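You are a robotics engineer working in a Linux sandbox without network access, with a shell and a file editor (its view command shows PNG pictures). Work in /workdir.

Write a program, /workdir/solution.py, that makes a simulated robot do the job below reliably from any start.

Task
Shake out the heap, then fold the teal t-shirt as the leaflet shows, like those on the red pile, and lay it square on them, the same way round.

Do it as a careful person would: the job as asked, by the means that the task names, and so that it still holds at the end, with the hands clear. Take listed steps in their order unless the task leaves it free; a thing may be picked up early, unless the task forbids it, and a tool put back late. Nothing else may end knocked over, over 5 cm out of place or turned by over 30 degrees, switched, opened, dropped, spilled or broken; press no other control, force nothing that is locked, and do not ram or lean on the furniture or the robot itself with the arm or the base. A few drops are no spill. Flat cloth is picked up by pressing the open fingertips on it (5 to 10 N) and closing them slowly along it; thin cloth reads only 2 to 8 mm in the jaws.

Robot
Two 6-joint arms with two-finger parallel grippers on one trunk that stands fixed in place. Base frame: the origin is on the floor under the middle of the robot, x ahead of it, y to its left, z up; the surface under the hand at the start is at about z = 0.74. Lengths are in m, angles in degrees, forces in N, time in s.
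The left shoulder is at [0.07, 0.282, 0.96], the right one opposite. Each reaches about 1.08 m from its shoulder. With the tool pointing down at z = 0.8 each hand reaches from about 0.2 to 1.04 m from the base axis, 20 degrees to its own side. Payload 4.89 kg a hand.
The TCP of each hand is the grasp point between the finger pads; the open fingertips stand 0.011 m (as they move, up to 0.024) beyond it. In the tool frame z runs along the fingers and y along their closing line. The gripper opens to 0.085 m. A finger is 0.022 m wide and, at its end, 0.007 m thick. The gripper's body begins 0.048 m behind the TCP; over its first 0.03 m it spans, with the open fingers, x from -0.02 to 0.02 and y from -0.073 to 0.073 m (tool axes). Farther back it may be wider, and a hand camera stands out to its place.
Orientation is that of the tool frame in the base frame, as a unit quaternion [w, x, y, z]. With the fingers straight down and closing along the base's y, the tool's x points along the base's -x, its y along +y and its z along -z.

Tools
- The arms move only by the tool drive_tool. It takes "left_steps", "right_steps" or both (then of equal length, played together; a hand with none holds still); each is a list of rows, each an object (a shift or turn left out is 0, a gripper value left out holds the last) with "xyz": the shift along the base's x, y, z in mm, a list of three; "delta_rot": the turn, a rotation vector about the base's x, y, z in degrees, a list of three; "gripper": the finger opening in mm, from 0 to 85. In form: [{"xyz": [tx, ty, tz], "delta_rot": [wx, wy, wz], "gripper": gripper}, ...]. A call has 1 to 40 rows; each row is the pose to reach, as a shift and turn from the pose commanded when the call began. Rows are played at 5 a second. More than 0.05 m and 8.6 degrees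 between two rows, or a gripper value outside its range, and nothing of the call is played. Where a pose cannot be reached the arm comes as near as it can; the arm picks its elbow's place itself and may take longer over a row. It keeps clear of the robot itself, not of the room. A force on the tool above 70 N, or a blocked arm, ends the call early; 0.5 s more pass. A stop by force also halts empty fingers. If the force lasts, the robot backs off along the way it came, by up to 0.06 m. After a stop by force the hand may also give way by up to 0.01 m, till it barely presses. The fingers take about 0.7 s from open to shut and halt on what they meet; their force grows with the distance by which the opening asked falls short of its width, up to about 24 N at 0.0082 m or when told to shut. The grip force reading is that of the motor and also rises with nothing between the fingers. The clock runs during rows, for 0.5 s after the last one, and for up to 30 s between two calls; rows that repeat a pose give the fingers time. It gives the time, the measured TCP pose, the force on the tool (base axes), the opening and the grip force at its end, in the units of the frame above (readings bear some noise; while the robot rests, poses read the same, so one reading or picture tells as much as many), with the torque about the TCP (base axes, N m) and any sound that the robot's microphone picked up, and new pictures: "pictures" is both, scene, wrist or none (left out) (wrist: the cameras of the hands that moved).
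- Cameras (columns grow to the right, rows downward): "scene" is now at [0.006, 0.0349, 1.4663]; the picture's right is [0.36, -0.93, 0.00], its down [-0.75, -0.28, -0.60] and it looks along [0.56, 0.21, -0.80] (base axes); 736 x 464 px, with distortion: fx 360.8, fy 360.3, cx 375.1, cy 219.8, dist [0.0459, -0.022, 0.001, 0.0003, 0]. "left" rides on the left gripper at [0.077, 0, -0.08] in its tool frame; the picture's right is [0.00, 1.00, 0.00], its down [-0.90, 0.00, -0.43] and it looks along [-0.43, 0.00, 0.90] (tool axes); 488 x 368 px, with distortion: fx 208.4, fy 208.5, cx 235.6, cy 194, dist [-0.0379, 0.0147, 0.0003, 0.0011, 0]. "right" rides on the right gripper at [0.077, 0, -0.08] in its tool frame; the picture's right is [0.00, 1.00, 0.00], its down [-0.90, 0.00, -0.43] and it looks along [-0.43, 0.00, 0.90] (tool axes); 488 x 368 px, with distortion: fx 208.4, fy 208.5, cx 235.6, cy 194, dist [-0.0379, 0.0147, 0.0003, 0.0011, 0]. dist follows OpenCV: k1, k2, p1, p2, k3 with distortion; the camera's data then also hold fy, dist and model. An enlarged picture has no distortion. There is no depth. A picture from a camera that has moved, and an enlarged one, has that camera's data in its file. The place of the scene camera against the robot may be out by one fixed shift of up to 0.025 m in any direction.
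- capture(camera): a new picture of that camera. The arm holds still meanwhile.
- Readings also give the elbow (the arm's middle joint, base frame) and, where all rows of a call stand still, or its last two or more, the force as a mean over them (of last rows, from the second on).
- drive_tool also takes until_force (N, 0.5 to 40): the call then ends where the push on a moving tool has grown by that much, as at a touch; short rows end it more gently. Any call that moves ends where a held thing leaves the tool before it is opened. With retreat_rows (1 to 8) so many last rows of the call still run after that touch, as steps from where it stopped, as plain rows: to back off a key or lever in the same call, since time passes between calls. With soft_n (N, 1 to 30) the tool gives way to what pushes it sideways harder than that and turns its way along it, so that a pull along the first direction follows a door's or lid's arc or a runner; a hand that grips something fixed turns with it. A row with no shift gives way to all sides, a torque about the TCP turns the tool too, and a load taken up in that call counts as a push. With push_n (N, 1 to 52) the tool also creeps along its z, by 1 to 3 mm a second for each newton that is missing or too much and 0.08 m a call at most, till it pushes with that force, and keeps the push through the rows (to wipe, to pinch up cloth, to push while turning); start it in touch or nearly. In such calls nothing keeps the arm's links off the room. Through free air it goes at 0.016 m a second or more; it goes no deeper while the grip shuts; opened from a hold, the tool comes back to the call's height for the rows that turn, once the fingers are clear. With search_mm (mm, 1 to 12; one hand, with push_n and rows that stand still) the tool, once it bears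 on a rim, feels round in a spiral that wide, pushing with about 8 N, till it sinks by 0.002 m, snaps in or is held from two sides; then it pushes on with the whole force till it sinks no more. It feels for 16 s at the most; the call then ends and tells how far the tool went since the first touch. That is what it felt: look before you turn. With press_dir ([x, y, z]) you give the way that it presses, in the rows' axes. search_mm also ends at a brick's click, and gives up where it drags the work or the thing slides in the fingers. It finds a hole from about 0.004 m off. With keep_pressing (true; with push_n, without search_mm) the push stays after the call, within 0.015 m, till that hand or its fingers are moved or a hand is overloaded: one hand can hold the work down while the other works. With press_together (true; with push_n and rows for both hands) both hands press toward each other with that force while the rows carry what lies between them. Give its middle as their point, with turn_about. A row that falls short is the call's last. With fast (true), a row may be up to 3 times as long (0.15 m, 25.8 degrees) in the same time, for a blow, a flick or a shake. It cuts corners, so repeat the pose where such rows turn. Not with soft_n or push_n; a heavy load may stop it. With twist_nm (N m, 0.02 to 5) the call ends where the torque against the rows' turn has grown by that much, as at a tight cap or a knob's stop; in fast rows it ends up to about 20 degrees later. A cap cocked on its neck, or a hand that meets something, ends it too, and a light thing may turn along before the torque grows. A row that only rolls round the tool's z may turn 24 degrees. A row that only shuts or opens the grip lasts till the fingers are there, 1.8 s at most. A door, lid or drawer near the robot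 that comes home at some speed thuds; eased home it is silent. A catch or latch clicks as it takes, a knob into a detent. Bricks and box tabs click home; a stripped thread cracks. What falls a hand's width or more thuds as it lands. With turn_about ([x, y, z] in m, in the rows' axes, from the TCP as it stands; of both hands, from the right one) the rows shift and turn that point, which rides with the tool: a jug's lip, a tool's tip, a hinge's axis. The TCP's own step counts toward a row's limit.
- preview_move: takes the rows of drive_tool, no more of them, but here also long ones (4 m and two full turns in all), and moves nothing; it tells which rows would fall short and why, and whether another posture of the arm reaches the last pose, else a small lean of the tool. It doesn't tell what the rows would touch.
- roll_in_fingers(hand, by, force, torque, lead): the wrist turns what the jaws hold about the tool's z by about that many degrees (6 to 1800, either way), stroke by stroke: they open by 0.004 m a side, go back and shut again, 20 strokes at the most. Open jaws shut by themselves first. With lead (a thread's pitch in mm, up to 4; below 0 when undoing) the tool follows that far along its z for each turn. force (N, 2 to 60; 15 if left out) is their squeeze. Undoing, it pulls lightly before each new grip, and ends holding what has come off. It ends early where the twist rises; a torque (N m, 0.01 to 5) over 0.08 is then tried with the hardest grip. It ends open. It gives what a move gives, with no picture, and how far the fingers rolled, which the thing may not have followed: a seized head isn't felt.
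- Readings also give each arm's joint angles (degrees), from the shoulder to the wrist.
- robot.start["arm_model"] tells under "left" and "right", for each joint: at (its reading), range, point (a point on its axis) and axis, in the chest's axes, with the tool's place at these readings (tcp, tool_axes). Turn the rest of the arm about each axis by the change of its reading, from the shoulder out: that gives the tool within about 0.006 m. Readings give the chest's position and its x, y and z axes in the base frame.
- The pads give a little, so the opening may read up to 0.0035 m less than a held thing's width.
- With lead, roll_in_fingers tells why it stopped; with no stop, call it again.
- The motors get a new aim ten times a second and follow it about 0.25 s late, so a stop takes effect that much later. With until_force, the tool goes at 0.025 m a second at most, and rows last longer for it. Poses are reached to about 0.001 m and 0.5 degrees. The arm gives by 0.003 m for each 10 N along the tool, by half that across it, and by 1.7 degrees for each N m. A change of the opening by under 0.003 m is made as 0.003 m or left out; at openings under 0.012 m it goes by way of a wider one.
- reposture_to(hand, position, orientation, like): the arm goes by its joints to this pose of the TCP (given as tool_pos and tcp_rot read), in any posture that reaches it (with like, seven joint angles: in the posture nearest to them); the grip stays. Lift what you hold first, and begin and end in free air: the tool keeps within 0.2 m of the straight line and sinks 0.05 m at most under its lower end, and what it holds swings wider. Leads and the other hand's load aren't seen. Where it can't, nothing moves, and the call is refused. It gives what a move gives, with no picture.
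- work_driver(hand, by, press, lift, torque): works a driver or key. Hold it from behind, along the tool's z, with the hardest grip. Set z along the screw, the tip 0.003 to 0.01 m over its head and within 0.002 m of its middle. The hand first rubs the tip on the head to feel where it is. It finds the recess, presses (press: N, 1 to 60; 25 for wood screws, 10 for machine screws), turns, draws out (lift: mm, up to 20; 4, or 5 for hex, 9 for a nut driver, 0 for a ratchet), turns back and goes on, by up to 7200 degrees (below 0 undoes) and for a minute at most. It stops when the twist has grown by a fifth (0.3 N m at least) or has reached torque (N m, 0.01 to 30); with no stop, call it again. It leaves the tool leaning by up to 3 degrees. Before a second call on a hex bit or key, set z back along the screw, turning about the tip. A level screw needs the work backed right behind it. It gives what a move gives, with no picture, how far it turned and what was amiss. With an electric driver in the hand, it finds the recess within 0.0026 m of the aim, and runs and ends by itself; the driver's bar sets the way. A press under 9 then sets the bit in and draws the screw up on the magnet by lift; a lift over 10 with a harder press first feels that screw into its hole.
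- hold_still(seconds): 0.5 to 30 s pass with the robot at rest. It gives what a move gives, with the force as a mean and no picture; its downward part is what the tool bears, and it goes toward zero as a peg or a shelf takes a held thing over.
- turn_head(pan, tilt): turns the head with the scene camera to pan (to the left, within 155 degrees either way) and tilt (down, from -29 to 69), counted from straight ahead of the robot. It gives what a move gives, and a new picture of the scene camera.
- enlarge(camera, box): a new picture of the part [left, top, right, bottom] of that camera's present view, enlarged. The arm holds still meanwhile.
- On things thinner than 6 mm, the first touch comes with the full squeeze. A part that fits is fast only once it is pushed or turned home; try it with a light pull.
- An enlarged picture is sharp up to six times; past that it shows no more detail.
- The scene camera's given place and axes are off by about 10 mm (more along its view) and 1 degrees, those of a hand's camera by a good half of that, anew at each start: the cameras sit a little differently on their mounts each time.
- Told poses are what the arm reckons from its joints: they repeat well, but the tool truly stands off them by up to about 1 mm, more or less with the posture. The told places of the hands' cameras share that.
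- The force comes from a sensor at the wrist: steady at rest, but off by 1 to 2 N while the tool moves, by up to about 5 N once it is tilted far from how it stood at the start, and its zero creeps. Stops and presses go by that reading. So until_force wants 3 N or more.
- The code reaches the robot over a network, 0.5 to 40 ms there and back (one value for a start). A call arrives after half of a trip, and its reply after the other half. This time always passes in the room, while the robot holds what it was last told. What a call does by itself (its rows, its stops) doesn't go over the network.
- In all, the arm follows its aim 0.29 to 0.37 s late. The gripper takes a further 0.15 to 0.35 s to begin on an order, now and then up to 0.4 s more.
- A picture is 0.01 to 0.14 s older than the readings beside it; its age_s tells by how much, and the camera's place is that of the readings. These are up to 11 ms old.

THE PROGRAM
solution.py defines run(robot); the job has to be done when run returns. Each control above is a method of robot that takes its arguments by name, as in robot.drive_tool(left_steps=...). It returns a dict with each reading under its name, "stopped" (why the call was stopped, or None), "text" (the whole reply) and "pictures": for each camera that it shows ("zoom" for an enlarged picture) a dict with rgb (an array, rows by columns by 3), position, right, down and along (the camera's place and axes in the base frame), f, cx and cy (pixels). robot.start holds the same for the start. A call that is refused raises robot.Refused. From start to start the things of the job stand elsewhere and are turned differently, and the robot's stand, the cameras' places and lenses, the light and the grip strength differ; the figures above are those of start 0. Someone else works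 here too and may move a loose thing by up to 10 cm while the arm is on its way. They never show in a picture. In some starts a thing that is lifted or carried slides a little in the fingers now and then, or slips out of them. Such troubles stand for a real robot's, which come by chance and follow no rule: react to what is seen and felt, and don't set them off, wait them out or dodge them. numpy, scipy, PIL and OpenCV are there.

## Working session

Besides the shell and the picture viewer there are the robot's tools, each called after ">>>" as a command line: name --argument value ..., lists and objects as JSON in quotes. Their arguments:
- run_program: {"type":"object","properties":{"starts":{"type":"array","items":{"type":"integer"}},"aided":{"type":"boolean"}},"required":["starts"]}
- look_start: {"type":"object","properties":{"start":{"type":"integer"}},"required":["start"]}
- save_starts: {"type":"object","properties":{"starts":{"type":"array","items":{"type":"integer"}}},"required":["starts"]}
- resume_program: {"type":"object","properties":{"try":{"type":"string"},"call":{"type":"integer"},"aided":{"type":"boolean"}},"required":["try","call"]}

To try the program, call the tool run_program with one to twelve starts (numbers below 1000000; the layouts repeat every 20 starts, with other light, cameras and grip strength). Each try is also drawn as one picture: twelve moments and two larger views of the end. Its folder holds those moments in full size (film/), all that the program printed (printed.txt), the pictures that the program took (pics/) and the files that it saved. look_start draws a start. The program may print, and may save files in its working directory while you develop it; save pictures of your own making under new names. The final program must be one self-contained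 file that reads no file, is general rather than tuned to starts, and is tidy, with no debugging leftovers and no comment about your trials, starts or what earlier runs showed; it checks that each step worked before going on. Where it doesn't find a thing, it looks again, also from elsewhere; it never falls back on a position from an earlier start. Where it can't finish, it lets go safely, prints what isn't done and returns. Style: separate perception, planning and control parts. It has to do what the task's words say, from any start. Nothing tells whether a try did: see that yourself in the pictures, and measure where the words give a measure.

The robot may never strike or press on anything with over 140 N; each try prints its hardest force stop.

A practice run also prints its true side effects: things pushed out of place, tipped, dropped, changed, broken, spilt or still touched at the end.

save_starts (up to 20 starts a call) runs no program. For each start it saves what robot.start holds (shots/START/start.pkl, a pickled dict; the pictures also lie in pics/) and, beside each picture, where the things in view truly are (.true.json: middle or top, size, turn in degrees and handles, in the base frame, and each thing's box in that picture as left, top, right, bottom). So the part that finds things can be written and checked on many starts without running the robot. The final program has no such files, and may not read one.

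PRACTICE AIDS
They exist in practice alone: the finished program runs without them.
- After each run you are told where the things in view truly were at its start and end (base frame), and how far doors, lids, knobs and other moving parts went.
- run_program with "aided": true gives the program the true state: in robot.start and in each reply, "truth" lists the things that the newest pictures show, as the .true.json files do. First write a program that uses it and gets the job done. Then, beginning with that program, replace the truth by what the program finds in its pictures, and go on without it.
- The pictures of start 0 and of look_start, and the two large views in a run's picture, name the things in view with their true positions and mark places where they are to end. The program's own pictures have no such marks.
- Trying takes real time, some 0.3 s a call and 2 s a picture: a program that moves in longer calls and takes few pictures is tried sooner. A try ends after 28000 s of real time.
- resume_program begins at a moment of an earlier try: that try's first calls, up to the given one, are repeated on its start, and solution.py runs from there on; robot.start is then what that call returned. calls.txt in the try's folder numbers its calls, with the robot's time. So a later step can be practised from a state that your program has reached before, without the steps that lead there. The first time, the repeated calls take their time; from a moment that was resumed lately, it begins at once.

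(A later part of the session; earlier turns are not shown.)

```bash
cd /workdir; cat dev/hook.py dev/wrap.py; cat dev/rep.py dev/sheet.py dev/all.py
```

```text
# ---- development only: logging
import time as _time, builtins as _b
_LOG=open('log.txt','w'); _T0=_time.time()
def log(*a):
    np.set_printoptions(precision=3,suppress=True,linewidth=200)
    _b.print(*a,file=_LOG,flush=True)
class Spy:
    def __init__(s,r): s._r=r; s.start=r.start; s.Refused=r.Refused; s.truth=r.start.get('truth'); s.n=0; s.t=0; s.cap=1e9
    def __getattr__(s,name):
        f=getattr(s._r,name)
        def call(**kw):
            if s.t>s.cap: raise TimeUp()
            r=f(**kw); s.n+=1; s.t=r.get('time_s',s.t)
            if r.get('truth'): s.truth=r['truth']
            if 'left_tool_pos' in r:
                extra=[x[:230] for x in r['text'].split('\n') if not x.startswith(('left_','right_','chest','head','time_s','left joints','right joints'))]
                log(f"  #{s.n} {name[:5]} t={r['time_s']} r={_time.time()-_T0:.0f}",*[f"{h[0]}{np.round(r[h+'_tool_pos'],3).tolist()} F{r[h+'_ft_force']} o{r[h+'_opening']*1000:.1f} g{r[h+'_grip_force']}" for h in HANDS if h+'_steps' in kw],*(['>>']+extra if extra else []))
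            elif name=='preview_move': log(f'  #{s.n} preview',r['text'][:400].replace('\n',' | '))
            else:
                t=s.teal() if r.get('truth') else None
                log(f'  #{s.n} {name}',*([ 'TRUE',t['own_corners'],t['neck'],'top',t['top_z'],'open',t['lies_open'],'box',t['corners']] if t else []))
            return r
        return call
    def teal(s):
        for t in s.truth or []:
            if t['name'].startswith('teal'): return t
PILES=[(.479,-.232,30),(.461,-.497,-13),(.378,-.339,11),(.354,-.37,-4),(.452,-.239,31),(.46,-.363,3),(.396,-.538,6),(.479,-.402,-23),(.363,-.369,-1),(.43,-.471,-27),(.364,-.341,-5),(.41,-.237,-18),(.448,-.404,-1),(.389,-.342,20),(.538,-.348,17),(.411,-.362,-9),(.453,-.395,25),(.56,-.374,30),(.365,-.373,-16),(.401,-.394,-4)]
def layout(robot):
    reds=[t['centre'] for t in robot.start.get('truth') or [] if 'red' in t['name'] and t['centre'][2]>0.76]
    return int(np.argmin(np.linalg.norm(np.array(PILES)[:,:2]-reds[0][:2],axis=1))) if reds else -1
_NS=[0]
def snap(tag,view,centre=None,half=0.3,z=0.745,marks=(),lines=()):
    _NS[0]+=1
    if centre is None: im=view.rgb[...,::-1].copy()
    else:
        res=2*half/480; X,Y=np.meshgrid(centre[0]+half-np.arange(480)*res,centre[1]+half-np.arange(480)*res,indexing='ij')
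        uv=view.project(np.stack([X,Y,np.full_like(X,z)],-1)).astype(np.float32)
        im=cv2.remap(view.rgb,uv[...,0],uv[...,1],cv2.INTER_CUBIC)[...,::-1].copy()
        px=lambda p:np.round((np.array(centre[:2])+half-np.asarray(p)[...,:2])[...,::-1]/res).astype(np.int32)
        for m in marks: cv2.circle(im,tuple(int(v) for v in px(m)),3,(0,0,255),1)
        for l in lines: cv2.polylines(im,[px(l)],True,(255,0,255),1)
    cv2.imwrite(f's{_NS[0]:02d}_{tag}.jpg',im,[cv2.IMWRITE_JPEG_QUALITY,93])

# ---- development only: tracing
class TimeUp(BaseException): pass
def _trace(cls,name,before=None,after=None):
    f=getattr(cls,name)
    def g(self,*a,**k):
        log('>',name,*[x for x in a if isinstance(x,(int,float,str))])
        if before: before(self,*a,**k)
        try: r=f(self,*a,**k)
        except Trouble as e: log('!!',name,e); raise
        if after: after(self,r,*a,**k)
        return r
    setattr(cls,name,g)
_STAGE=['heap']
def _stage(n): return lambda *a,**k:_STAGE.__setitem__(0,n)
def _looked(s,o,*a,**k):
    small=_STAGE[0] in('packet','twist'); snap(_STAGE[0],s.view,middle_of(o),0.16 if small else 0.33,0.75 if small else 0.743); log('  area %.3f'%area_of(o),middle_of(o),'print %.3f'%print_share(s.view))
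_trace(Job,'look',after=_looked)
_trace(Job,'survey',after=lambda s,r:log('  cal',s.eyes.error*1000,s.scene.table,'pile left',s.scene.pile[:,1].max(),'leaflet left',s.scene.leaflet[:,1].max(initial=-1),'ridge',s.scene.leaflet_face[11]))
for n,t in(('find_two_ends','trail'),('lay_by_corners','spread'),('lay_by_hem','flat'),('fold_side','side'),('draw_right','slid'),('fold_hem','packet'),('swing_round','twist'),('let_go','heap')): _trace(Job,n,before=_stage(t))
_trace(Job,'step')
_fp=fit_pattern
def fit_pattern(o,f,a):
    r=_fp(o,f,a); log('  fit',f,'misfit %.4f tucked %s'%(r.misfit,r.tucked),r.frame.origin,round(r.frame.angle,1)); return r
_trace(Job,'as_packet',after=lambda s,b,o:log('  ',fit_box(o,s.heading),'beyond %.3f'%fit_box(o,s.heading).beyond(o),'crease %.3f'%crease_share(s.view,fit_box(o,s.heading)),bool(b)))
_trace(Job,'hang',after=lambda s,r,x,depth,*a:(log('  span',r),snap('curtain',s.eyes.around([over((x,spread_line(s.scene)+d),h) for d in(-.3,.3) for h in(0,depth+.12)]))))
_trace(Job,'scoop_up',after=lambda s,r,b:(log('  ',r),snap('held',s.eyes.around([over(c,0.02) for c in replace(b,length=.3,width=.34).corners()]))))
_trace(Job,'measure',after=lambda s,r,spot,mask,h:(snap('end' if mask is teal_mask else 'pile',s.view,spot,0.16,TABLE_Z+h),log('  ',[fit_box(o,collar_heading(o) if mask is red_mask else s.pile.frame.angle) for o in r],print_share(s.view)),mask is teal_mask and log('  POINTS',[collar_points(o,s.pile.frame) for o in r],'EXT',(np.mean([[s.pile.frame.local(o).min(0),s.pile.frame.local(o).max(0)] for o in r],0).T.ravel()*1000).round())))
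def _pile_view(s,tag,h=0.06):
    v=s.eyes.around([over(c,z) for c in replace(s.pile,length=.27,width=.24).corners() for z in(0.03,h)]); snap(tag,v); t=s.arms.robot.teal()
    if t: log('  ONPILE',tag,'box',(s.pile.frame.local(np.array(t['corners']))*1000).round().tolist(),'neck',(s.pile.frame.local(np.array(t['neck']))*1000).round(),'hem',(s.pile.frame.local(np.array(t['own_corners'][:2]))*1000).round().tolist(),'top',t['top_z'])
_trace(Job,'slip_out',before=lambda s:_pile_view(s,'laid'),after=lambda s,r:_pile_view(s,'slipped'))
_trace(Job,'inspect',before=lambda s,p:(_pile_view(s,'endhead'),log('  PILE',s.pile)))
def _peek(s,tag):
    c=np.mean([s.arms.pose(h).tip for h in HANDS],0); snap(tag,s.eyes.around([over(c[:2]+d,z) for d in((-.22,-.15),(-.22,.15),(.08,.15),(.08,-.15)) for z in(0,.05)]))
_rw=release_way; _fold=Job.fold
def _fold2(s,flaps,*a):
    _fold(s,flaps,*a)
    if s.folds==3 and globals().get('PEEK'): _peek(s,'released')
Job.fold=_fold2
_tp=Job.turn_onto_pile
def _once(s,p):
    try: _tp(s,p)
    except Spoiled as e:
        log('!! turn',e)
        if ONCE: raise TimeUp()
        raise
Job.turn_onto_pile=_once
_run=run
def run(robot):
    robot=Spy(robot); k=layout(robot); V=dict(COMMON,**VAR.get(k,{})); log(k,V); robot.cap=V.pop('cap',1e9); globals().update(V)
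    try: _run(robot)
    except TimeUp: log('TIME UP')
    except Exception:
        import traceback; log(traceback.format_exc())
    log('END')
import sys,re,ast,glob,numpy as np
run=sys.argv[1]
for s in sys.argv[2].split(','):
    L=open(f'runs/{run}_start{s}/log.txt').read().split('\n'); out=[]; last=None; stage=''
    for l in L:
        m=re.search(r'TRUE (\[\[.*?\]\]) (\[.*?\]) top (\S+) open (\S+) box (.*)',l)
        if m: last=(np.array(ast.literal_eval(m[1])),np.array(ast.literal_eval(m[2])),float(m[3]),float(m[4]),np.array(ast.literal_eval(m[5])))
        if l.startswith('> '): stage=l[2:]
        def T():
            b=last[4][:,:2]; d=np.linalg.norm(b-np.roll(b,1,0),axis=1); d=sorted([(d[0]+d[2])/2,(d[1]+d[3])/2])
            return 'true %.3fx%.3f top %.3f'%(d[1],d[0],last[2])
        f=[float(x) for x in re.findall(r'(?:length|width)=np.float64\(([^)]*)\)',l)]
        if l.strip().startswith('Box('): out.append('pk %.3fx%.3f'%tuple(f)+(' '+T() if last else ''))
        if l.strip().startswith('[Box(') and len(f)==4: out.append('wr %.3fx%.3f'%((f[0]+f[2])/2,(f[1]+f[3])/2)+(' '+T() if last and last[2]>0.79 else ''))
        if l.startswith('!!'): out.append(l[:90])
    print(s,L[0][:150]); print('   ',' | '.join(out))
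import sys,glob,cv2,numpy as np,os
sys.path.insert(0,'dev'); from montage import montage
# usage: sheet.py run width starts tags   (tag or tag:k for the k-th of that tag, -1 last)
run,w,starts,tags=sys.argv[1],int(sys.argv[2]),sys.argv[3].split(','),sys.argv[4].split(',')
ims=[];lab=[]
for s in starts:
    for t in tags:
        name,_,k=t.partition(':'); fs=sorted(glob.glob(f'runs/{run}_start{s}/s*_{name}.jpg'))
        try: im=cv2.imread(fs[int(k or -1)])
        except IndexError: im=np.zeros((10,10,3),np.uint8)
        h=max(im.shape[:2]); sq=np.zeros((h,h,3),np.uint8); sq[:im.shape[0],:im.shape[1]]=im
        ims.append(sq); lab.append(f'{s} {t}')
cols=int(sys.argv[5]) if len(sys.argv)>5 else len(tags)
if os.path.exists('v/a.png'): os.remove('v/a.png')
cv2.imwrite('v/a.png',montage(ims,cols,w,lab))
import sys,glob,cv2,numpy as np,os
sys.path.insert(0,'dev'); from montage import montage
# usage: all.py run width starts cols [skip tags]
run,w,starts,cols=sys.argv[1],int(sys.argv[2]),sys.argv[3].split(','),int(sys.argv[4]); skip=sys.argv[5].split(',') if len(sys.argv)>5 else []
ims=[];lab=[]
for s in starts:
    for f in sorted(glob.glob(f'runs/{run}_start{s}/s[0-9]*_*.jpg')):
        t=os.path.basename(f)[1:-4]
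        if t.split('_')[1] in skip: continue
        im=cv2.imread(f); h=max(im.shape[:2]); sq=np.zeros((h,h,3),np.uint8); sq[:im.shape[0],:im.shape[1]]=im
        ims.append(sq); lab.append(f'{s} {t}')
    while len(ims)%cols: ims.append(np.zeros((10,10,3),np.uint8)); lab.append('')
cv2.imwrite('v/a.png',montage(ims,cols,w,lab))
```

```bash
cd /workdir; for s in 41 43 45 46 48 50 52 53 54 56 57 59; do echo "== $s"; grep -E '^  +Box|^!!|POINTS|ONPILE|Hold\(|TIME UP|Traceback' runs/017_start$s/log.txt | sed -e 's/np.float64//g; s/Frame(origin=array//g' | cut -c1-230; done
```

```text
== 41
   Box(frame=([ 0.618, -0.091]), angle=(-1.1661904427669814)), length=(0.21624355488471392), width=(0.18305504012560014)) beyond 0.003 crease 0.017 True
   Box(frame=([0.538, 0.032]), angle=(182.95)), length=(0.23662627178141762), width=(0.17906762144429927)) beyond 0.006 crease 0.025 True
   Box(frame=([0.538, 0.031]), angle=(183.45)), length=(0.23635813813521514), width=(0.17906825305023205)) beyond 0.005 crease 0.025 True
   (([0.656, 0.038]), angle=(3.4499999999999886)), Hold(half=(0.0700396135431769), depth=(0.15471629017665173)))
  ONPILE laid box [[-97.0, -105.0], [92.0, -70.0], [90.0, 62.0], [-113.0, 82.0]] neck [ 65. -17.] hem [[80.0, 50.0], [87.0, -59.0]] top 0.832
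  ONPILE slipped box [[-97.0, -105.0], [94.0, -65.0], [58.0, 92.0], [-114.0, 82.0]] neck [ 59. -14.] hem [[81.0, 49.0], [87.0, -55.0]] top 0.831
  POINTS [array([ 0.038, -0.042]), array([ 0.036, -0.046])] EXT [-113.  105. -106.   94.]
TIME UP
== 43
   Box(frame=([0.529, 0.045]), angle=(0.3998195542242651)), length=(0.23054343201417196), width=(0.1833005173521824)) beyond 0.003 crease 0.023 True
   Box(frame=([0.537, 0.025]), angle=(183.45)), length=(0.24114788733178405), width=(0.1838115676173302)) beyond 0.003 crease 0.047 False
TIME UP
== 45
   Box(frame=([0.525, 0.058]), angle=(0.32399613079775347)), length=(0.2262902674692421), width=(0.18059586615423365)) beyond 0.005 crease 0.027 True
   Box(frame=([0.538, 0.033]), angle=(176.6400000000001)), length=(0.2442397341746166), width=(0.18243806890790765)) beyond 0.005 crease 0.026 True
   Box(frame=([0.549, 0.035]), angle=(182.1400000000001)), length=(0.24447139176905613), width=(0.18296806579744396)) beyond 0.003 crease 0.021 True
   Box(frame=([0.549, 0.035]), angle=(182.1400000000001)), length=(0.24483684538170208), width=(0.18305176329530437)) beyond 0.004 crease 0.020 True
   (([0.671, 0.039]), angle=(2.1400000000001)), Hold(half=(0.07548892671236711), depth=(0.15438871070064786)))
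!! turn a hand did not get where it had to go
TIME UP
== 46
   Box(frame=([ 0.519, -0.114]), angle=(-11.1162170637706)), length=(0.2228567543232537), width=(0.18422637210131756)) beyond 0.005 crease 0.012 True
   Box(frame=([0.534, 0.036]), angle=(178.95)), length=(0.2423253937467298), width=(0.18255456871639217)) beyond 0.008 crease 0.024 True
   Box(frame=([0.534, 0.036]), angle=(178.95)), length=(0.24235932950464273), width=(0.18257043860196143)) beyond 0.008 crease 0.022 True
   (([0.656, 0.033]), angle=(-1.0500000000000114)), Hold(half=(0.08125485817562365), depth=(0.15460803712495652)))
  ONPILE laid box [[-96.0, 94.0], [-95.0, -84.0], [92.0, -75.0], [62.0, 102.0]] neck [ 75. -20.] hem [[65.0, 42.0], [62.0, -49.0]] top 0.826
  ONPILE slipped box [[-97.0, 94.0], [-95.0, -84.0], [91.0, -76.0], [72.0, 103.0]] neck [ 76. -19.] hem [[63.0, 44.0], [63.0, -49.0]] top 0.826
  POINTS [array([ 0.02 , -0.064]), array([ 0.024, -0.06 ])] EXT [-98. 109. -92. 108.]
  POINTS [array([ 0.036, -0.054]), array([ 0.038, -0.05 ])] EXT [-98. 113. -85. 110.]
  ONPILE endhead box [[-96.0, 94.0], [-94.0, -83.0], [100.0, -71.0], [73.0, 108.0]] neck [91. -9.] hem [[65.0, 50.0], [64.0, -41.0]] top 0.822
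== 48
   Box(frame=([0.506, 0.024]), angle=(3.7855292895076738)), length=(0.22714548941919266), width=(0.18440580179424548)) beyond 0.004 crease 0.000 True
   Box(frame=([0.54 , 0.032]), angle=(176.45)), length=(0.2432001995521881), width=(0.18562698799377894)) beyond 0.002 crease 0.000 True
   Box(frame=([0.54 , 0.032]), angle=(176.45)), length=(0.24312333182666557), width=(0.1855850712179028)) beyond 0.002 crease 0.000 True
   (([0.661, 0.024]), angle=(-3.5500000000000114)), Hold(half=(0.07679923789334399), depth=(0.15440852895614607)))
  ONPILE laid box [[-109.0, -81.0], [89.0, -74.0], [70.0, 105.0], [-103.0, 108.0]] neck [67. 11.] hem [[80.0, 48.0], [80.0, -38.0]] top 0.829
  ONPILE slipped box [[-110.0, -81.0], [74.0, -95.0], [84.0, 85.0], [-102.0, 108.0]] neck [66.  7.] hem [[79.0, 32.0], [81.0, -42.0]] top 0.822
  POINTS [array([ 0.02, -0.04]), array([ 0.02 , -0.038])] EXT [-113.  108.  -98.  109.]
  POINTS [array([ 0.034, -0.046]), array([ 0.036, -0.044])] EXT [-113.  111.  -97.  109.]
  ONPILE endhead box [[-110.0, -81.0], [91.0, -85.0], [101.0, 81.0], [-103.0, 108.0]] neck [74.  3.] hem [[80.0, 38.0], [81.0, -44.0]] top 0.816
== 50
   Box(frame=([0.524, 0.036]), angle=(1.629077627373865)), length=(0.22678975293852827), width=(0.18291350040152257)) beyond 0.003 crease 0.000 True
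   Box(frame=([0.539, 0.026]), angle=(180.45)), length=(0.24382256513896994), width=(0.18518613811355172)) beyond 0.003 crease 0.000 True
   Box(frame=([0.539, 0.027]), angle=(180.45)), length=(0.2445954311811237), width=(0.18506133361676796)) beyond 0.003 crease 0.000 True
   (([0.661, 0.027]), angle=(0.44999999999998863)), Hold(half=(0.06967644879684082), depth=(0.1543187182636051)))
!! turn a hand did not get where it had to go
TIME UP
== 52
   Box(frame=([0.526, 0.019]), angle=(3.127500700086283)), length=(0.22774188851867688), width=(0.18503504465285975)) beyond 0.005 crease 0.035 False
TIME UP
== 53
   Box(frame=([0.529, 0.055]), angle=(0.20324439182563803)), length=(0.22530296069876138), width=(0.18309561941632685)) beyond 0.003 crease 0.023 True
   Box(frame=([0.534, 0.06 ]), angle=(185.8600000000001)), length=(0.23861317127027046), width=(0.18197000730628374)) beyond 0.005 crease 0.023 True
   Box(frame=([0.534, 0.06 ]), angle=(185.8600000000001)), length=(0.23889356369482367), width=(0.18188313126804065)) beyond 0.005 crease 0.023 True
   (([0.653, 0.072]), angle=(5.860000000000099)), Hold(half=(0.08055796584230908), depth=(0.15435906600204838)))
  ONPILE laid box [[-94.0, 90.0], [-106.0, -98.0], [88.0, -83.0], [84.0, 83.0]] neck [93. -5.] hem [[89.0, 44.0], [90.0, -52.0]] top 0.825
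  ONPILE slipped box [[-95.0, 90.0], [-108.0, -99.0], [73.0, -102.0], [88.0, 75.0]] neck [93. -5.] hem [[84.0, 34.0], [90.0, -52.0]] top 0.824
  POINTS [array([ 0.048, -0.044]), array([ 0.054, -0.036])] EXT [-108.  108. -106.   90.]
  ONPILE endhead box [[-96.0, 90.0], [-108.0, -99.0], [95.0, -87.0], [87.0, 86.0]] neck [99.  2.] hem [[83.0, 38.0], [93.0, -51.0]] top 0.82
== 54
   Box(frame=([0.624, 0.059]), angle=(-0.06258621692672484)), length=(0.22380317205432532), width=(0.1836392852193468)) beyond 0.003 crease 0.000 True
   Box(frame=([0.533, 0.03 ]), angle=(183.45)), length=(0.24093569696614497), width=(0.18388741860350033)) beyond 0.003 crease 0.005 True
   Box(frame=([0.533, 0.03 ]), angle=(183.45)), length=(0.24099294885199543), width=(0.1839164349413573)) beyond 0.003 crease 0.005 True
   (([0.653, 0.037]), angle=(3.4499999999999886)), Hold(half=(0.07969245598539104), depth=(0.15470844003416673)))
  ONPILE laid box [[-107.0, 80.0], [-106.0, -110.0], [81.0, -93.0], [90.0, 83.0]] neck [92. -8.] hem [[85.0, 50.0], [83.0, -46.0]] top 0.824
  ONPILE slipped box [[-108.0, 81.0], [-106.0, -111.0], [97.0, -82.0], [91.0, 82.0]] neck [92. -8.] hem [[86.0, 49.0], [82.0, -43.0]] top 0.819
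  POINTS [array([ 0.044, -0.05 ]), array([ 0.044, -0.05 ])] EXT [-114.  111. -112.   91.]
  ONPILE endhead box [[-109.0, 80.0], [-106.0, -111.0], [102.0, -87.0], [90.0, 89.0]] neck [94. -7.] hem [[85.0, 50.0], [81.0, -44.0]] top 0.814
== 56
   Box(frame=([0.535, 0.054]), angle=(0.12747153753342955)), length=(0.22733663101769055), width=(0.1866744440060873)) beyond 0.002 crease 0.053 False
TIME UP
== 57
   Box(frame=([0.562, 0.064]), angle=(2.3796769786519123)), length=(0.2280885965166295), width=(0.18431904136898275)) beyond 0.003 crease 0.030 True
   Box(frame=([0.532, 0.027]), angle=(182.45)), length=(0.24009747997457945), width=(0.1825405618750533)) beyond 0.004 crease 0.051 False
TIME UP
== 59
   Box(frame=([ 0.591, -0.025]), angle=(2.381105279926722)), length=(0.21819134028715859), width=(0.18476557681194403)) beyond 0.003 crease 0.000 True
   Box(frame=([0.533, 0.029]), angle=(184.95)), length=(0.23522391535624435), width=(0.18208355668500487)) beyond 0.003 crease 0.000 True
   Box(frame=([0.533, 0.029]), angle=(184.95)), length=(0.23501012783763453), width=(0.18226201489254812)) beyond 0.003 crease 0.000 True
   (([0.65 , 0.039]), angle=(4.949999999999989)), Hold(half=(0.07353231306956058), depth=(0.15400571102200003)))
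  ONPILE laid box [[-106.0, -92.0], [79.0, -93.0], [76.0, 93.0], [-108.0, 98.0]] neck [ 65. -27.] hem [[77.0, 37.0], [76.0, -43.0]] top 0.838
  ONPILE slipped box [[-104.0, -92.0], [88.0, -81.0], [77.0, 103.0], [-109.0, 98.0]] neck [ 66. -22.] hem [[79.0, 42.0], [79.0, -28.0]] top 0.828
  POINTS [array([ 0.036, -0.046]), array([ 0.018, -0.06 ])] EXT [-117.   99.  -97.  108.]
  POINTS [array([ 0.04 , -0.044]), array([ 0.022, -0.06 ])] EXT [-117.  100.  -97.  108.]
  ONPILE endhead box [[-104.0, -92.0], [89.0, -81.0], [81.0, 99.0], [-110.0, 97.0]] neck [ 73. -18.] hem [[79.0, 45.0], [79.0, -27.0]] top 0.817
```

```bash
cd /workdir; python dev/sheet.py 017 260 41,43,45,46,48,50,52,53,54,56,57,59 released:0,packet:0,twist:-1 6
```

```text
(no output)
```

View /workdir/v/a.png

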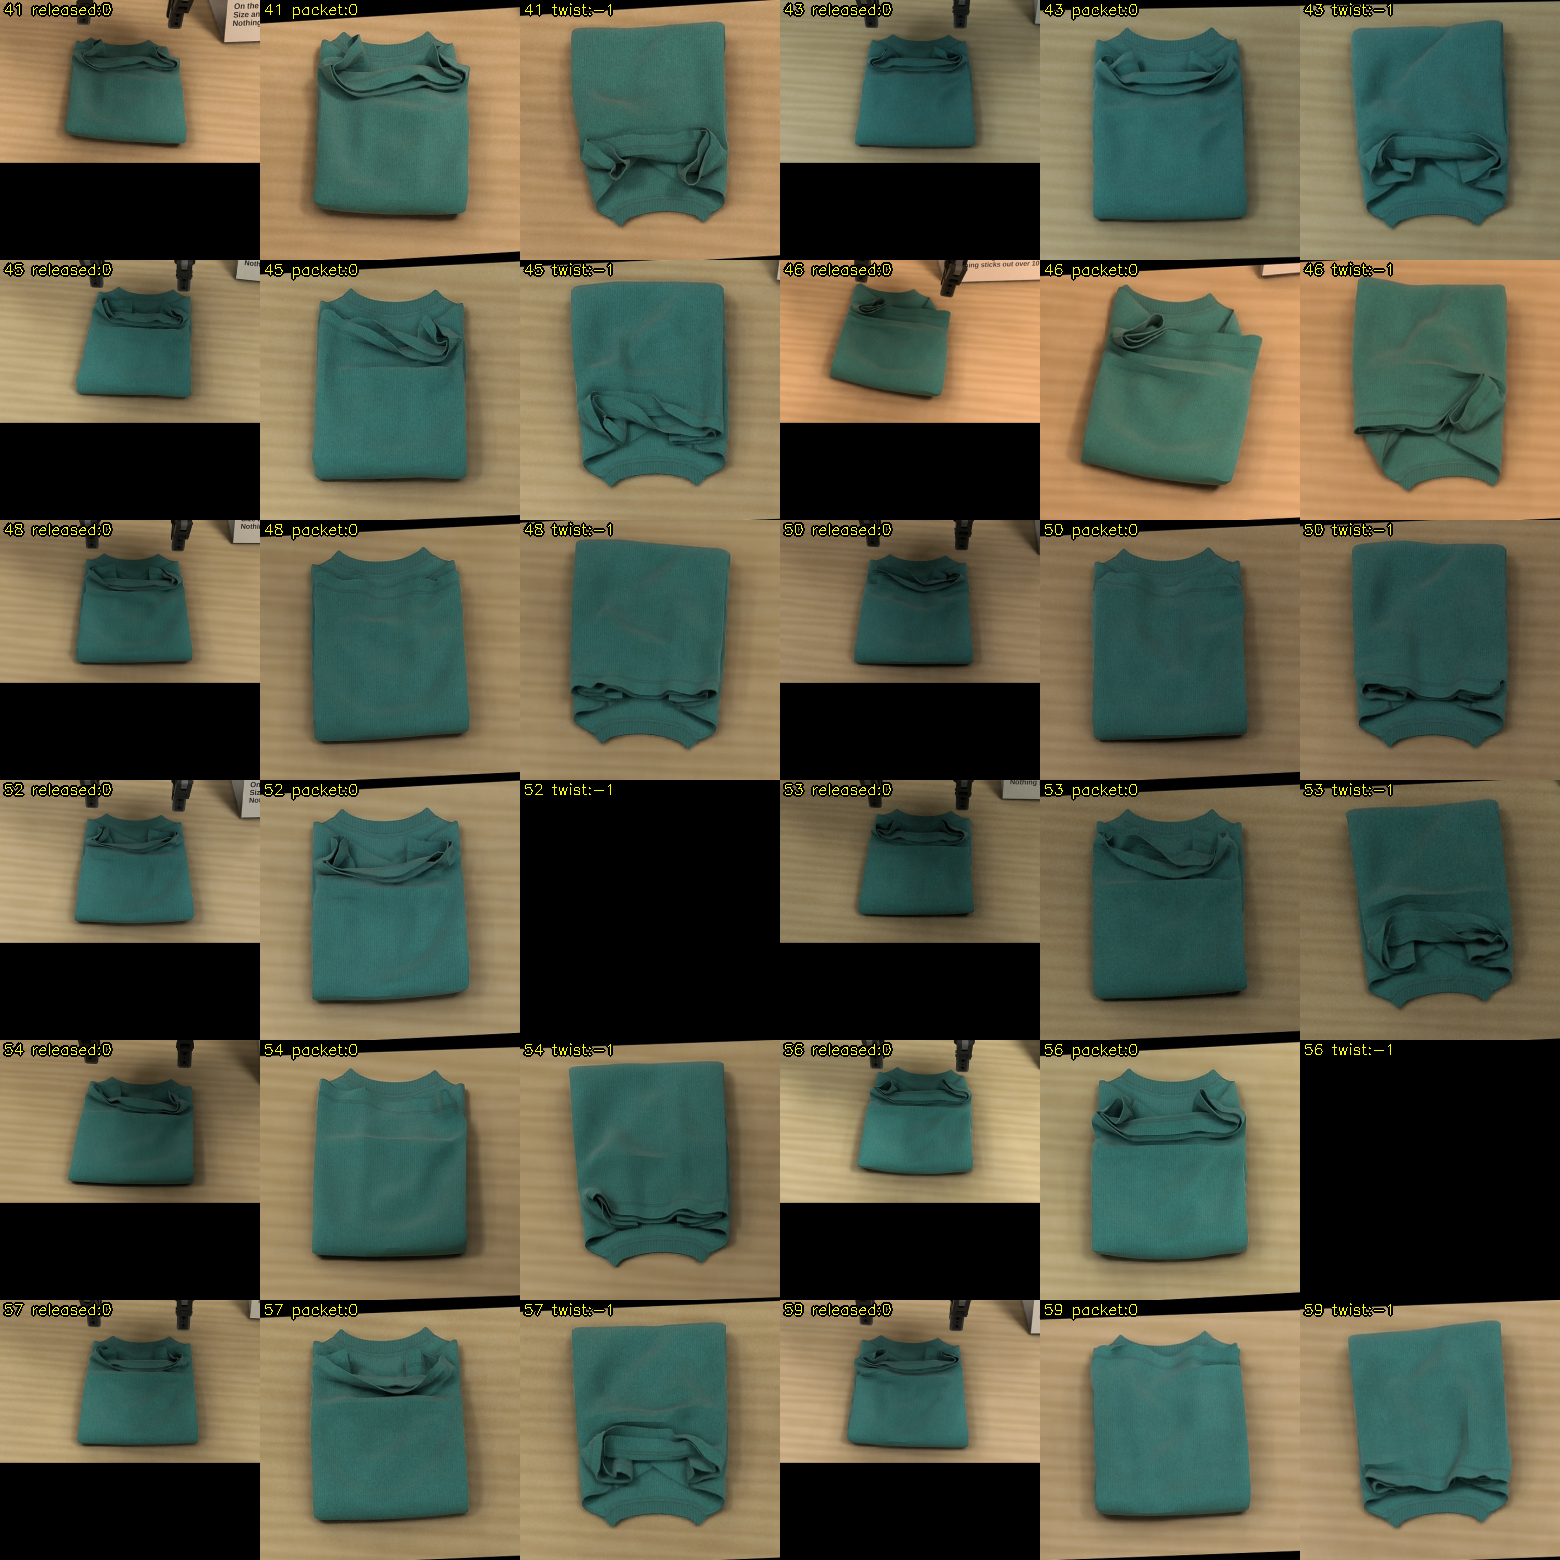

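```bash
cd /workdir; python dev/sheet.py 017 300 41,46,48,53,54,59 held,laid,slipped,end:0,end:-1 5; for s in 45 50; do grep -B6 '!! turn' runs/017_start$s/log.txt | cut -c1-420; done
```

```text
  #75 drive t=113.0 r=1297 l[0.508, 0.13, 0.777] F[-0.8, 0.4, 0.2] o7.5 g16.9 r[0.515, -0.063, 0.776] F[0.3, 2.4, 1.5] o6.5 g6.8 >> stopped in row 7 (left hand): the force on the tool changed by as much as was asked; the commanded pose now lies on the row's line, as far along as the tool got
  #76 drive t=113.9 r=1326 l[0.508, 0.128, 0.776] F[-0.8, 1.7, -0.1] o7.5 g16.4 r[0.515, -0.06, 0.777] F[-0.1, 1.2, 1.6] o6.5 g6.1
   (Frame(origin=array([0.671, 0.039]), angle=np.float64(2.1400000000001)), Hold(half=np.float64(0.07548892671236711), depth=np.float64(0.15438871070064786)))
  #77 enlarge TRUE [[0.481, 0.076, 0.76], [0.481, 0.002, 0.748], [0.535, 0.095, 0.75], [0.545, -0.021, 0.745]] [0.451, 0.037, 0.742] top 0.785 open 0.29 box [[0.438, 0.092, 0.742], [0.465, -0.053, 0.753], [0.671, -0.051, 0.75], [0.669, 0.133, 0.748]]
  #78 drive t=117.0 r=1407 l[0.592, 0.131, 1.011] F[-0.7, 1.1, -0.1] o7.3 g15.3 r[0.599, -0.058, 1.011] F[0.4, 1.7, 0.1] o6.0 g5.2
  #79 drive t=120.7 r=1484 l[0.428, -0.158, 0.966] F[-1.0, 2.2, -0.1] o7.3 g14.6 r[0.438, -0.347, 0.966] F[0.5, 0.5, 0.5] o0.0 g27.0 >> stopped in row 15 (right hand): the held thing left the tool; the commanded pose is now the measured one
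!! turn a hand did not get where it had to go
  #72 drive t=114.0 r=1206 l[0.501, 0.117, 0.778] F[-2.0, -3.6, 1.6] o7.3 g18.6 r[0.502, -0.065, 0.778] F[-0.4, 6.0, -0.8] o7.6 g14.0 >> stopped in row 5 (right hand): the force on the tool changed by as much as was asked; the commanded pose now lies on the row's line, as far along as the tool got
  #73 drive t=114.8 r=1224 l[0.502, 0.115, 0.778] F[-2.1, -1.6, 1.6] o7.3 g18.4 r[0.502, -0.062, 0.778] F[-0.2, 3.8, -0.6] o7.6 g14.5
   (Frame(origin=array([0.661, 0.027]), angle=np.float64(0.44999999999998863)), Hold(half=np.float64(0.06967644879684082), depth=np.float64(0.1543187182636051)))
  #74 enlarge TRUE [[0.476, 0.067, 0.755], [0.476, -0.032, 0.762], [0.524, 0.08, 0.752], [0.526, -0.025, 0.748]] [0.441, 0.025, 0.742] top 0.787 open 0.28 box [[0.427, 0.08, 0.742], [0.458, -0.063, 0.75], [0.659, -0.065, 0.751], [0.66, 0.121, 0.744]]
  #75 drive t=117.9 r=1286 l[0.584, 0.116, 1.011] F[-2.0, -2.3, 1.4] o7.3 g17.6 r[0.586, -0.062, 1.011] F[-0.7, 3.9, -1.0] o7.3 g12.5
  #76 drive t=122.4 r=1413 l[0.281, -0.245, 0.966] F[-2.2, -2.5, 1.0] o7.3 g17.6 r[0.274, -0.408, 0.964] F[4.9, 3.9, -0.8] o7.3 g12.7 >> right hand out of reach, approached as far as the arm can: row 19 (row 19: the arm would meet the robot's body; short by 0.015 m and 0.0 degrees) the right upper arm leant on something, up to 5 N
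!! turn a hand did not get where it had to go
```

View /workdir/v/a.png

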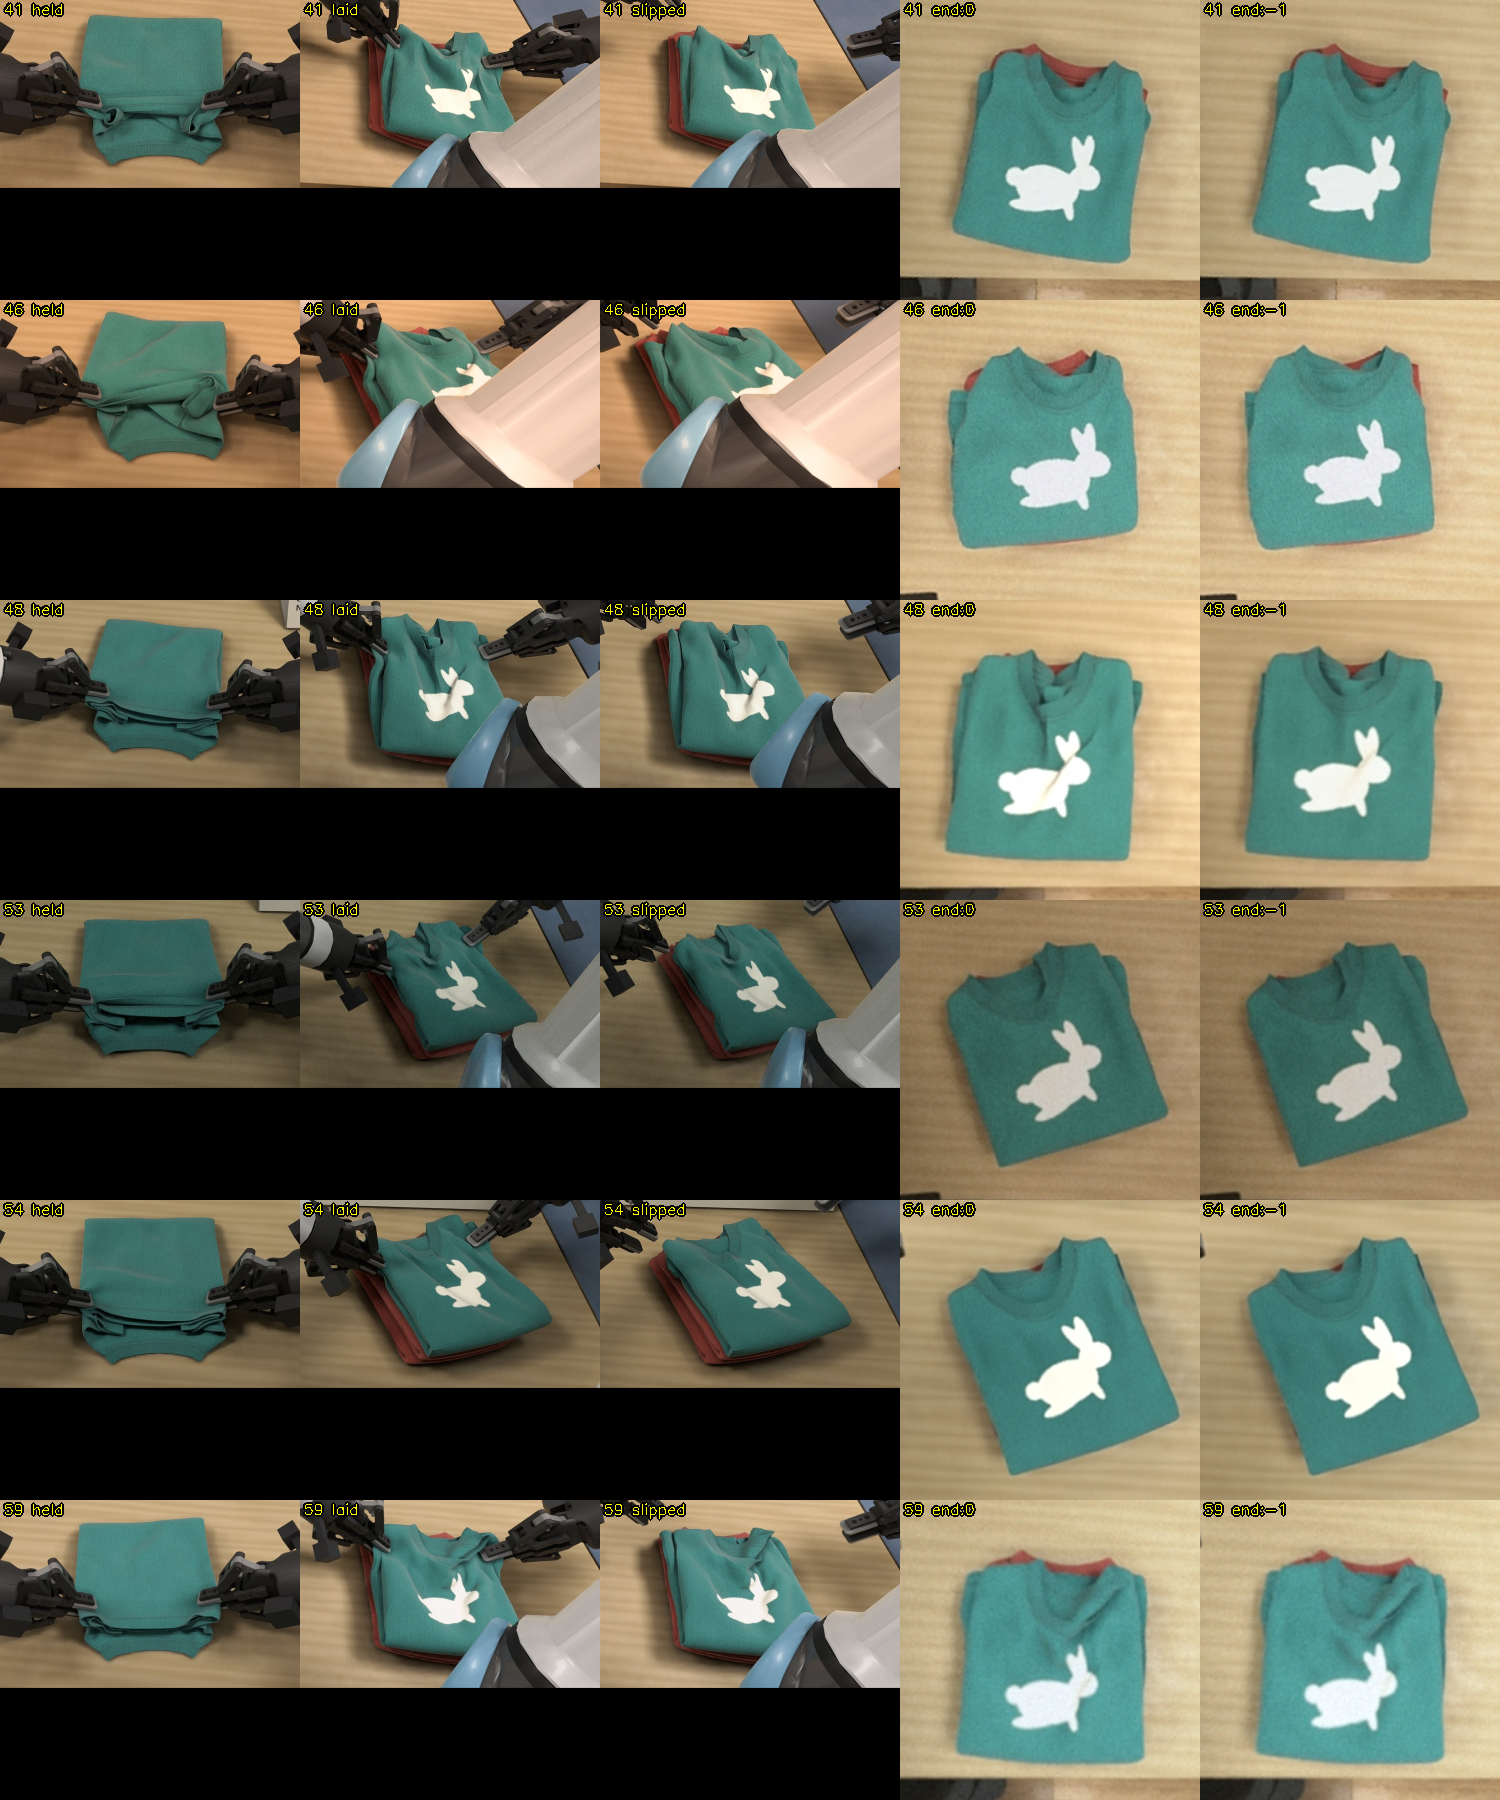

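```bash
cd /workdir; cat dev/t9.py; cat dev/ik.py | head -80; grep -h 'preview' runs/*/log.txt | cut -c1-420 | awk '{ $1=""; print }' | sort | uniq | shuf -n 12 --random-source=solution.py; grep -h 'PILE\|\[Box' runs/017_start50/log.txt | cut -c1-400
```

```text
import sys,glob; sys.path.insert(0,'dev')
exec(''.join(open(f).read() for f in sorted(glob.glob('src/[a-e]_*.py'))))
np.set_printoptions(precision=3,suppress=True,linewidth=200)
from ik import follow
PILES=[(.479,-.232,30),(.461,-.497,-13),(.378,-.339,11),(.354,-.37,-4),(.452,-.239,31),(.46,-.363,3),(.396,-.538,6),(.479,-.402,-23),(.363,-.369,-1),(.43,-.471,-27),(.364,-.341,-5),(.41,-.237,-18),(.448,-.404,-1),(.389,-.342,20),(.538,-.348,17),(.411,-.362,-9),(.453,-.395,25),(.56,-.374,30),(.365,-.373,-16),(.401,-.394,-4),(.32,-.35,0),(.33,-.25,-20),(.34,-.5,20)]
for k,(x,y,a) in enumerate(PILES):
    P=Box(Frame(np.array([x,y]),a),*PACKET_SIZE); H=Hold(.078,.153); c,l=H.carry_and_lay(P)
    W={h:[within_reach(h,p,np.zeros((0,3))) for p in c[h]+l[h]] for h in HANDS}
    class A(Arms):
        def __init__(s): pass
        def pose(s,h): return H.lift(Frame(np.array([.66,.03]),4))[h][-1]
    T=A().tracks(W,0.01,4); g=[shoulder_gap(dict(left=l_,right=r)) for l_,r in zip(T['left'],T['right'])]; i=np.argmin(g)
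    print(k,'gap %.3f at %.2f'%(g[i],i/len(g)),'touch u %.3f'%P.frame.local(l['left'][0].tip)[0],'toward %.0f'%wrap(azimuth(-l['left'][0].rot.apply([0,0,1]))-a),'stretch',np.ptp([0]),*[np.array([min(s),max(s)]) for s in([stretch(h,p) for p in T[h]] for h in HANDS)])
import pickle,numpy as np
from scipy.spatial.transform import Rotation as R_
from scipy import optimize as O_
_M=pickle.load(open('/workdir/shots/3/start.pkl','rb'))['arm_model']
def fk(h,q):
    m=_M[h]; P=np.array(m['point']+[m['tcp']],float); A=np.array(m['axis'],float); T=np.array(m['tool_axes'],float); qq=np.insert(q,2,0)
    for k in range(7):
        if k==2: continue
        r=R_.from_rotvec(A[k]/np.linalg.norm(A[k])*np.radians(qq[k]-m['at'][k])); P[k+1:]=P[k]+r.apply(P[k+1:]-P[k]); A[k+1:]=r.apply(A[k+1:]); T=r.apply(T)
    return P+[0,0,0.96],A,R_.from_matrix(T.T)
def home(h): return np.delete(np.array(_M[h]['at'],float),2)
def ik(h,tcp,rot,q):
    def f(q): P,A,r=fk(h,q); return np.r_[P[-1]-tcp,0.2*(r*rot.inv()).as_rotvec()]
    s=O_.least_squares(f,q,x_scale=50,method='lm'); return s.x,np.linalg.norm(s.fun)
def follow(h,poses,n=4):
    q=home(h); P,A,r=fk(h,q); p=P[-1]; out=[]
    for g in poses:
        d=(g.rot*r.inv()).as_rotvec()
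        for s in np.arange(1,n+1)/n: q,e=ik(h,p+s*(g.tcp-p),R_.from_rotvec(s*d)*r,q)
        p,r=g.tcp,g.rot; out.append(q.copy())
    return out
   [Box(frame=Frame(origin=array([ 0.363, -0.334]), angle=np.float64(-4.294158935546875)), length=np.float64(0.21377491474605298), width=np.float64(0.17539197625826813)), Box(frame=Frame(origin=array([ 0.363, -0.347]), angle=np.float64(-5.299659729003906)), length=np.float64(0.21366388279464574), width=np.float64(0.175838513477448))] 0.0
```

```bash
cd /workdir; ls runs/017_start50 runs/017_start50/film; tail -30 runs/017_start50/calls.txt | cut -c1-200; cat runs/017_start50/printed.txt | tail
```

```text
runs/017_start50:
calls.txt
film
film.png
log.txt
pics
printed.txt
s01_heap.jpg
s02_side.jpg
s03_side.jpg
s04_released.jpg
s05_packet.jpg
s06_twist.jpg
s07_pile.jpg
s08_twist.jpg
s09_held.jpg
solution.py

runs/017_start50/film:
00_0s.png
01_6s.png
02_11s.png
03_32s.png
04_43s.png
05_49s.png
06_65s.png
07_76s.png
08_86s.png
09_96s.png
10_112s.png
11_122s.png
47 71.7 s drive_tool
48 71.7 s enlarge
49 74.5 s drive_tool
50 76.4 s drive_tool
51 76.4 s capture
52 76.5 s enlarge
53 78.5 s drive_tool
54 79.8 s drive_tool
55 86.5 s drive_tool
56 87.5 s drive_tool
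57 89.8 s drive_tool
58 89.8 s capture
59 89.9 s enlarge
60 91.7 s drive_tool
61 91.7 s capture
62 94.4 s drive_tool
63 94.4 s capture
64 96.4 s drive_tool
65 96.4 s capture
66 96.5 s enlarge
67 99.4 s drive_tool
68 100.6 s drive_tool
69 101.8 s drive_tool
70 106.8 s drive_tool
71 112.5 s drive_tool
72 114.0 s drive_tool
73 114.8 s drive_tool
74 114.8 s enlarge
75 117.9 s drive_tool
76 122.4 s drive_tool
```

```bash
cd /workdir; python dev/t9.py; grep -l preview runs/*/calls.txt | head; grep -rh 'preview' runs/00[0-3]*/printed.txt runs/00[0-3]*/*.txt 2>/dev/null | cut -c1-400 | head -12
```

```text
0 gap 0.199 at 0.70 touch u -0.095 toward 75 stretch 0 [0.329 0.435] [0.494 0.593]
1 gap 0.174 at 0.72 touch u -0.095 toward 75 stretch 0 [0.442 0.748] [0.4   0.486]
2 gap 0.133 at 0.72 touch u -0.095 toward 75 stretch 0 [0.351 0.487] [0.372 0.487]
3 gap 0.145 at 0.55 touch u -0.095 toward 75 stretch 0 [0.399 0.545] [0.317 0.484]
4 gap 0.170 at 0.70 touch u -0.095 toward 75 stretch 0 [0.312 0.434] [0.48  0.573]
5 gap 0.181 at 0.69 touch u -0.095 toward 75 stretch 0 [0.436 0.58 ] [0.413 0.488]
6 gap 0.134 at 0.76 touch u -0.080 toward 55 stretch 0 [0.44  0.693] [0.482 0.527]
7 gap 0.176 at 0.70 touch u -0.095 toward 75 stretch 0 [0.445 0.733] [0.321 0.484]
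8 gap 0.159 at 0.77 touch u -0.095 toward 75 stretch 0 [0.394 0.539] [0.334 0.485]
9 gap 0.155 at 0.56 touch u -0.095 toward 75 stretch 0 [0.444 0.771] [0.296 0.483]
10 gap 0.136 at 0.58 touch u -0.095 toward 75 stretch 0 [0.396 0.529] [0.302 0.484]
11 gap 0.133 at 0.72 touch u -0.095 toward 55 stretch 0 [0.443 0.561] [0.244 0.487]
12 gap 0.163 at 0.70 touch u -0.095 toward 75 stretch 0 [0.439 0.619] [0.41  0.487]
13 gap 0.141 at 0.72 touch u -0.080 toward 55 stretch 0 [0.408 0.493] [0.445 0.529]
14 gap 0.218 at 0.69 touch u -0.095 toward 75 stretch 0 [0.434 0.578] [0.493 0.589]
15 gap 0.166 at 0.60 touch u -0.095 toward 75 stretch 0 [0.44  0.591] [0.328 0.484]
16 gap 0.131 at 0.72 touch u -0.095 toward 65 stretch 0 [0.416 0.554] [0.493 0.575]
17 gap 0.219 at 0.70 touch u -0.095 toward 75 stretch 0 [0.424 0.584] [0.496 0.671]
18 gap 0.132 at 0.58 touch u -0.095 toward 65 stretch 0 [0.441 0.6  ] [0.298 0.484]
19 gap 0.158 at 0.71 touch u -0.095 toward 75 stretch 0 [0.434 0.593] [0.358 0.485]
20 gap 0.128 at 0.55 touch u -0.095 toward 75 stretch 0 [0.346 0.495] [0.299 0.484]
21 gap 0.078 at 0.86 touch u -0.050 toward 55 stretch 0 [0.442 0.553] [0.178 0.485]
22 gap 0.075 at 0.88 touch u -0.050 toward 55 stretch 0 [0.429 0.625] [0.482 0.524]
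runs/007_start3/calls.txt
```

View /workdir/runs/017_start50/film/11_122s.png

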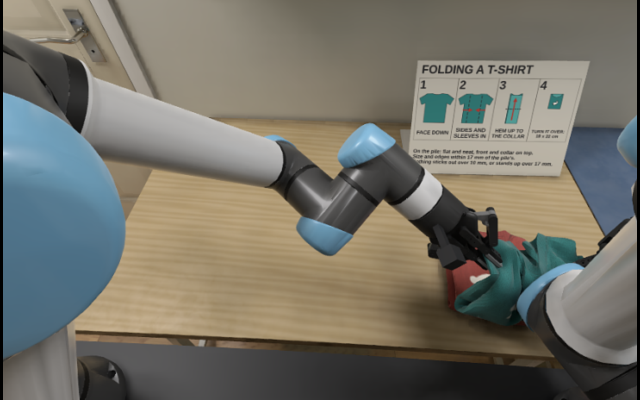

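```bash
cd /workdir; grep -h 'preview' runs/007_start3/log.txt | cut -c1-500 | head -20; grep -n 'preview' runs/007_start3/solution.py | cut -c1-200; grep -h 'leant\|would meet' runs/01[2-7]*/log.txt | sed 's/.*>>//' | cut -c1-200 | sort | uniq -c | sort -rn | head -20; grep -l 'leant\|would meet' runs/01[5-7]*/log.txt
```

```text
611:            elif name=='preview_move': log(f'  #{s.n} preview',r['text'][:400].replace('\n',' | '))
639:        r=robot.preview_move(**A._steps(ways)); log(tag,r['text'][:330].replace('\n',' | '))
      1  the right forearm leant on something, up to 7 N stops so far: 1
      1  the right forearm leant on something, up to 38 N stops so far: 1 stopped in row 3 (right hand): the arm was blocked; the commanded pose is now the measured one
      1  the right forearm leant on something, up to 21 N stopped in row 1 (left hand): the force on the tool changed by as much as was asked; the commanded pose now lies on the row's line, as far along as th
      1  the right forearm leant on something, up to 15 N
      1  the right forearm leant on something, up to 13 N
      1  the left wrist leant on something, up to 82 N hardest press of base, trunk or arm so far: 81 N stops so far: 1 stopped in row 5 (left hand): the arm was blocked; the commanded pose is now the measure
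      1  the left wrist leant on something, up to 37 N stops so far: 1 stopped in row 6 (left hand): the arm was blocked; the commanded pose is now the measured one
      1  the left wrist leant on something, up to 29 N stops so far: 2, the hardest at 70 N stopped in row 3 (right hand): the arm was blocked; the commanded pose is now the measured one
      1  the left wrist leant on something, up to 23 N stops so far: 2 stopped in row 3 (left hand): the arm was blocked; the commanded pose is now the measured one
      1  the left wrist leant on something, up to 15 N stops so far: 2
      1  the left wrist leant on something, up to 13 N stops so far: 2
      1  the left forearm leant on something, up to 104 N stops so far: 1, the hardest at 70 N stopped in row 5 (right hand): the force on the tool passed its limit at 70 N (the readings are from after the st
      1  right hand out of reach, approached as far as the arm can: row 19 (row 19: the arm would meet the robot's body; short by 0.015 m and 0.0 degrees) the right upper arm leant on something, up to 5 N
      1  right hand out of reach, approached as far as the arm can: row 18 (row 18: the arm would meet the robot's body; short by 0.038 m and 0.0 degrees)
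      1  right hand out of reach, approached as far as the arm can: row 17 (row 17: the arm would meet the robot's body; short by 0.02 m and 0.0 degrees)
      1  left hand out of reach, approached as far as the arm can: row 3 (row 3: the arm would meet the robot's body; short by 0.01 m and 0.0 degrees)
      1  left hand out of reach, approached as far as the arm can: row 17 (row 17: the arm would meet the other arm; short by 0.01 m and 0.0 degrees)
runs/016_start23/log.txt
runs/016_start30/log.txt
runs/017_start50/log.txt
```

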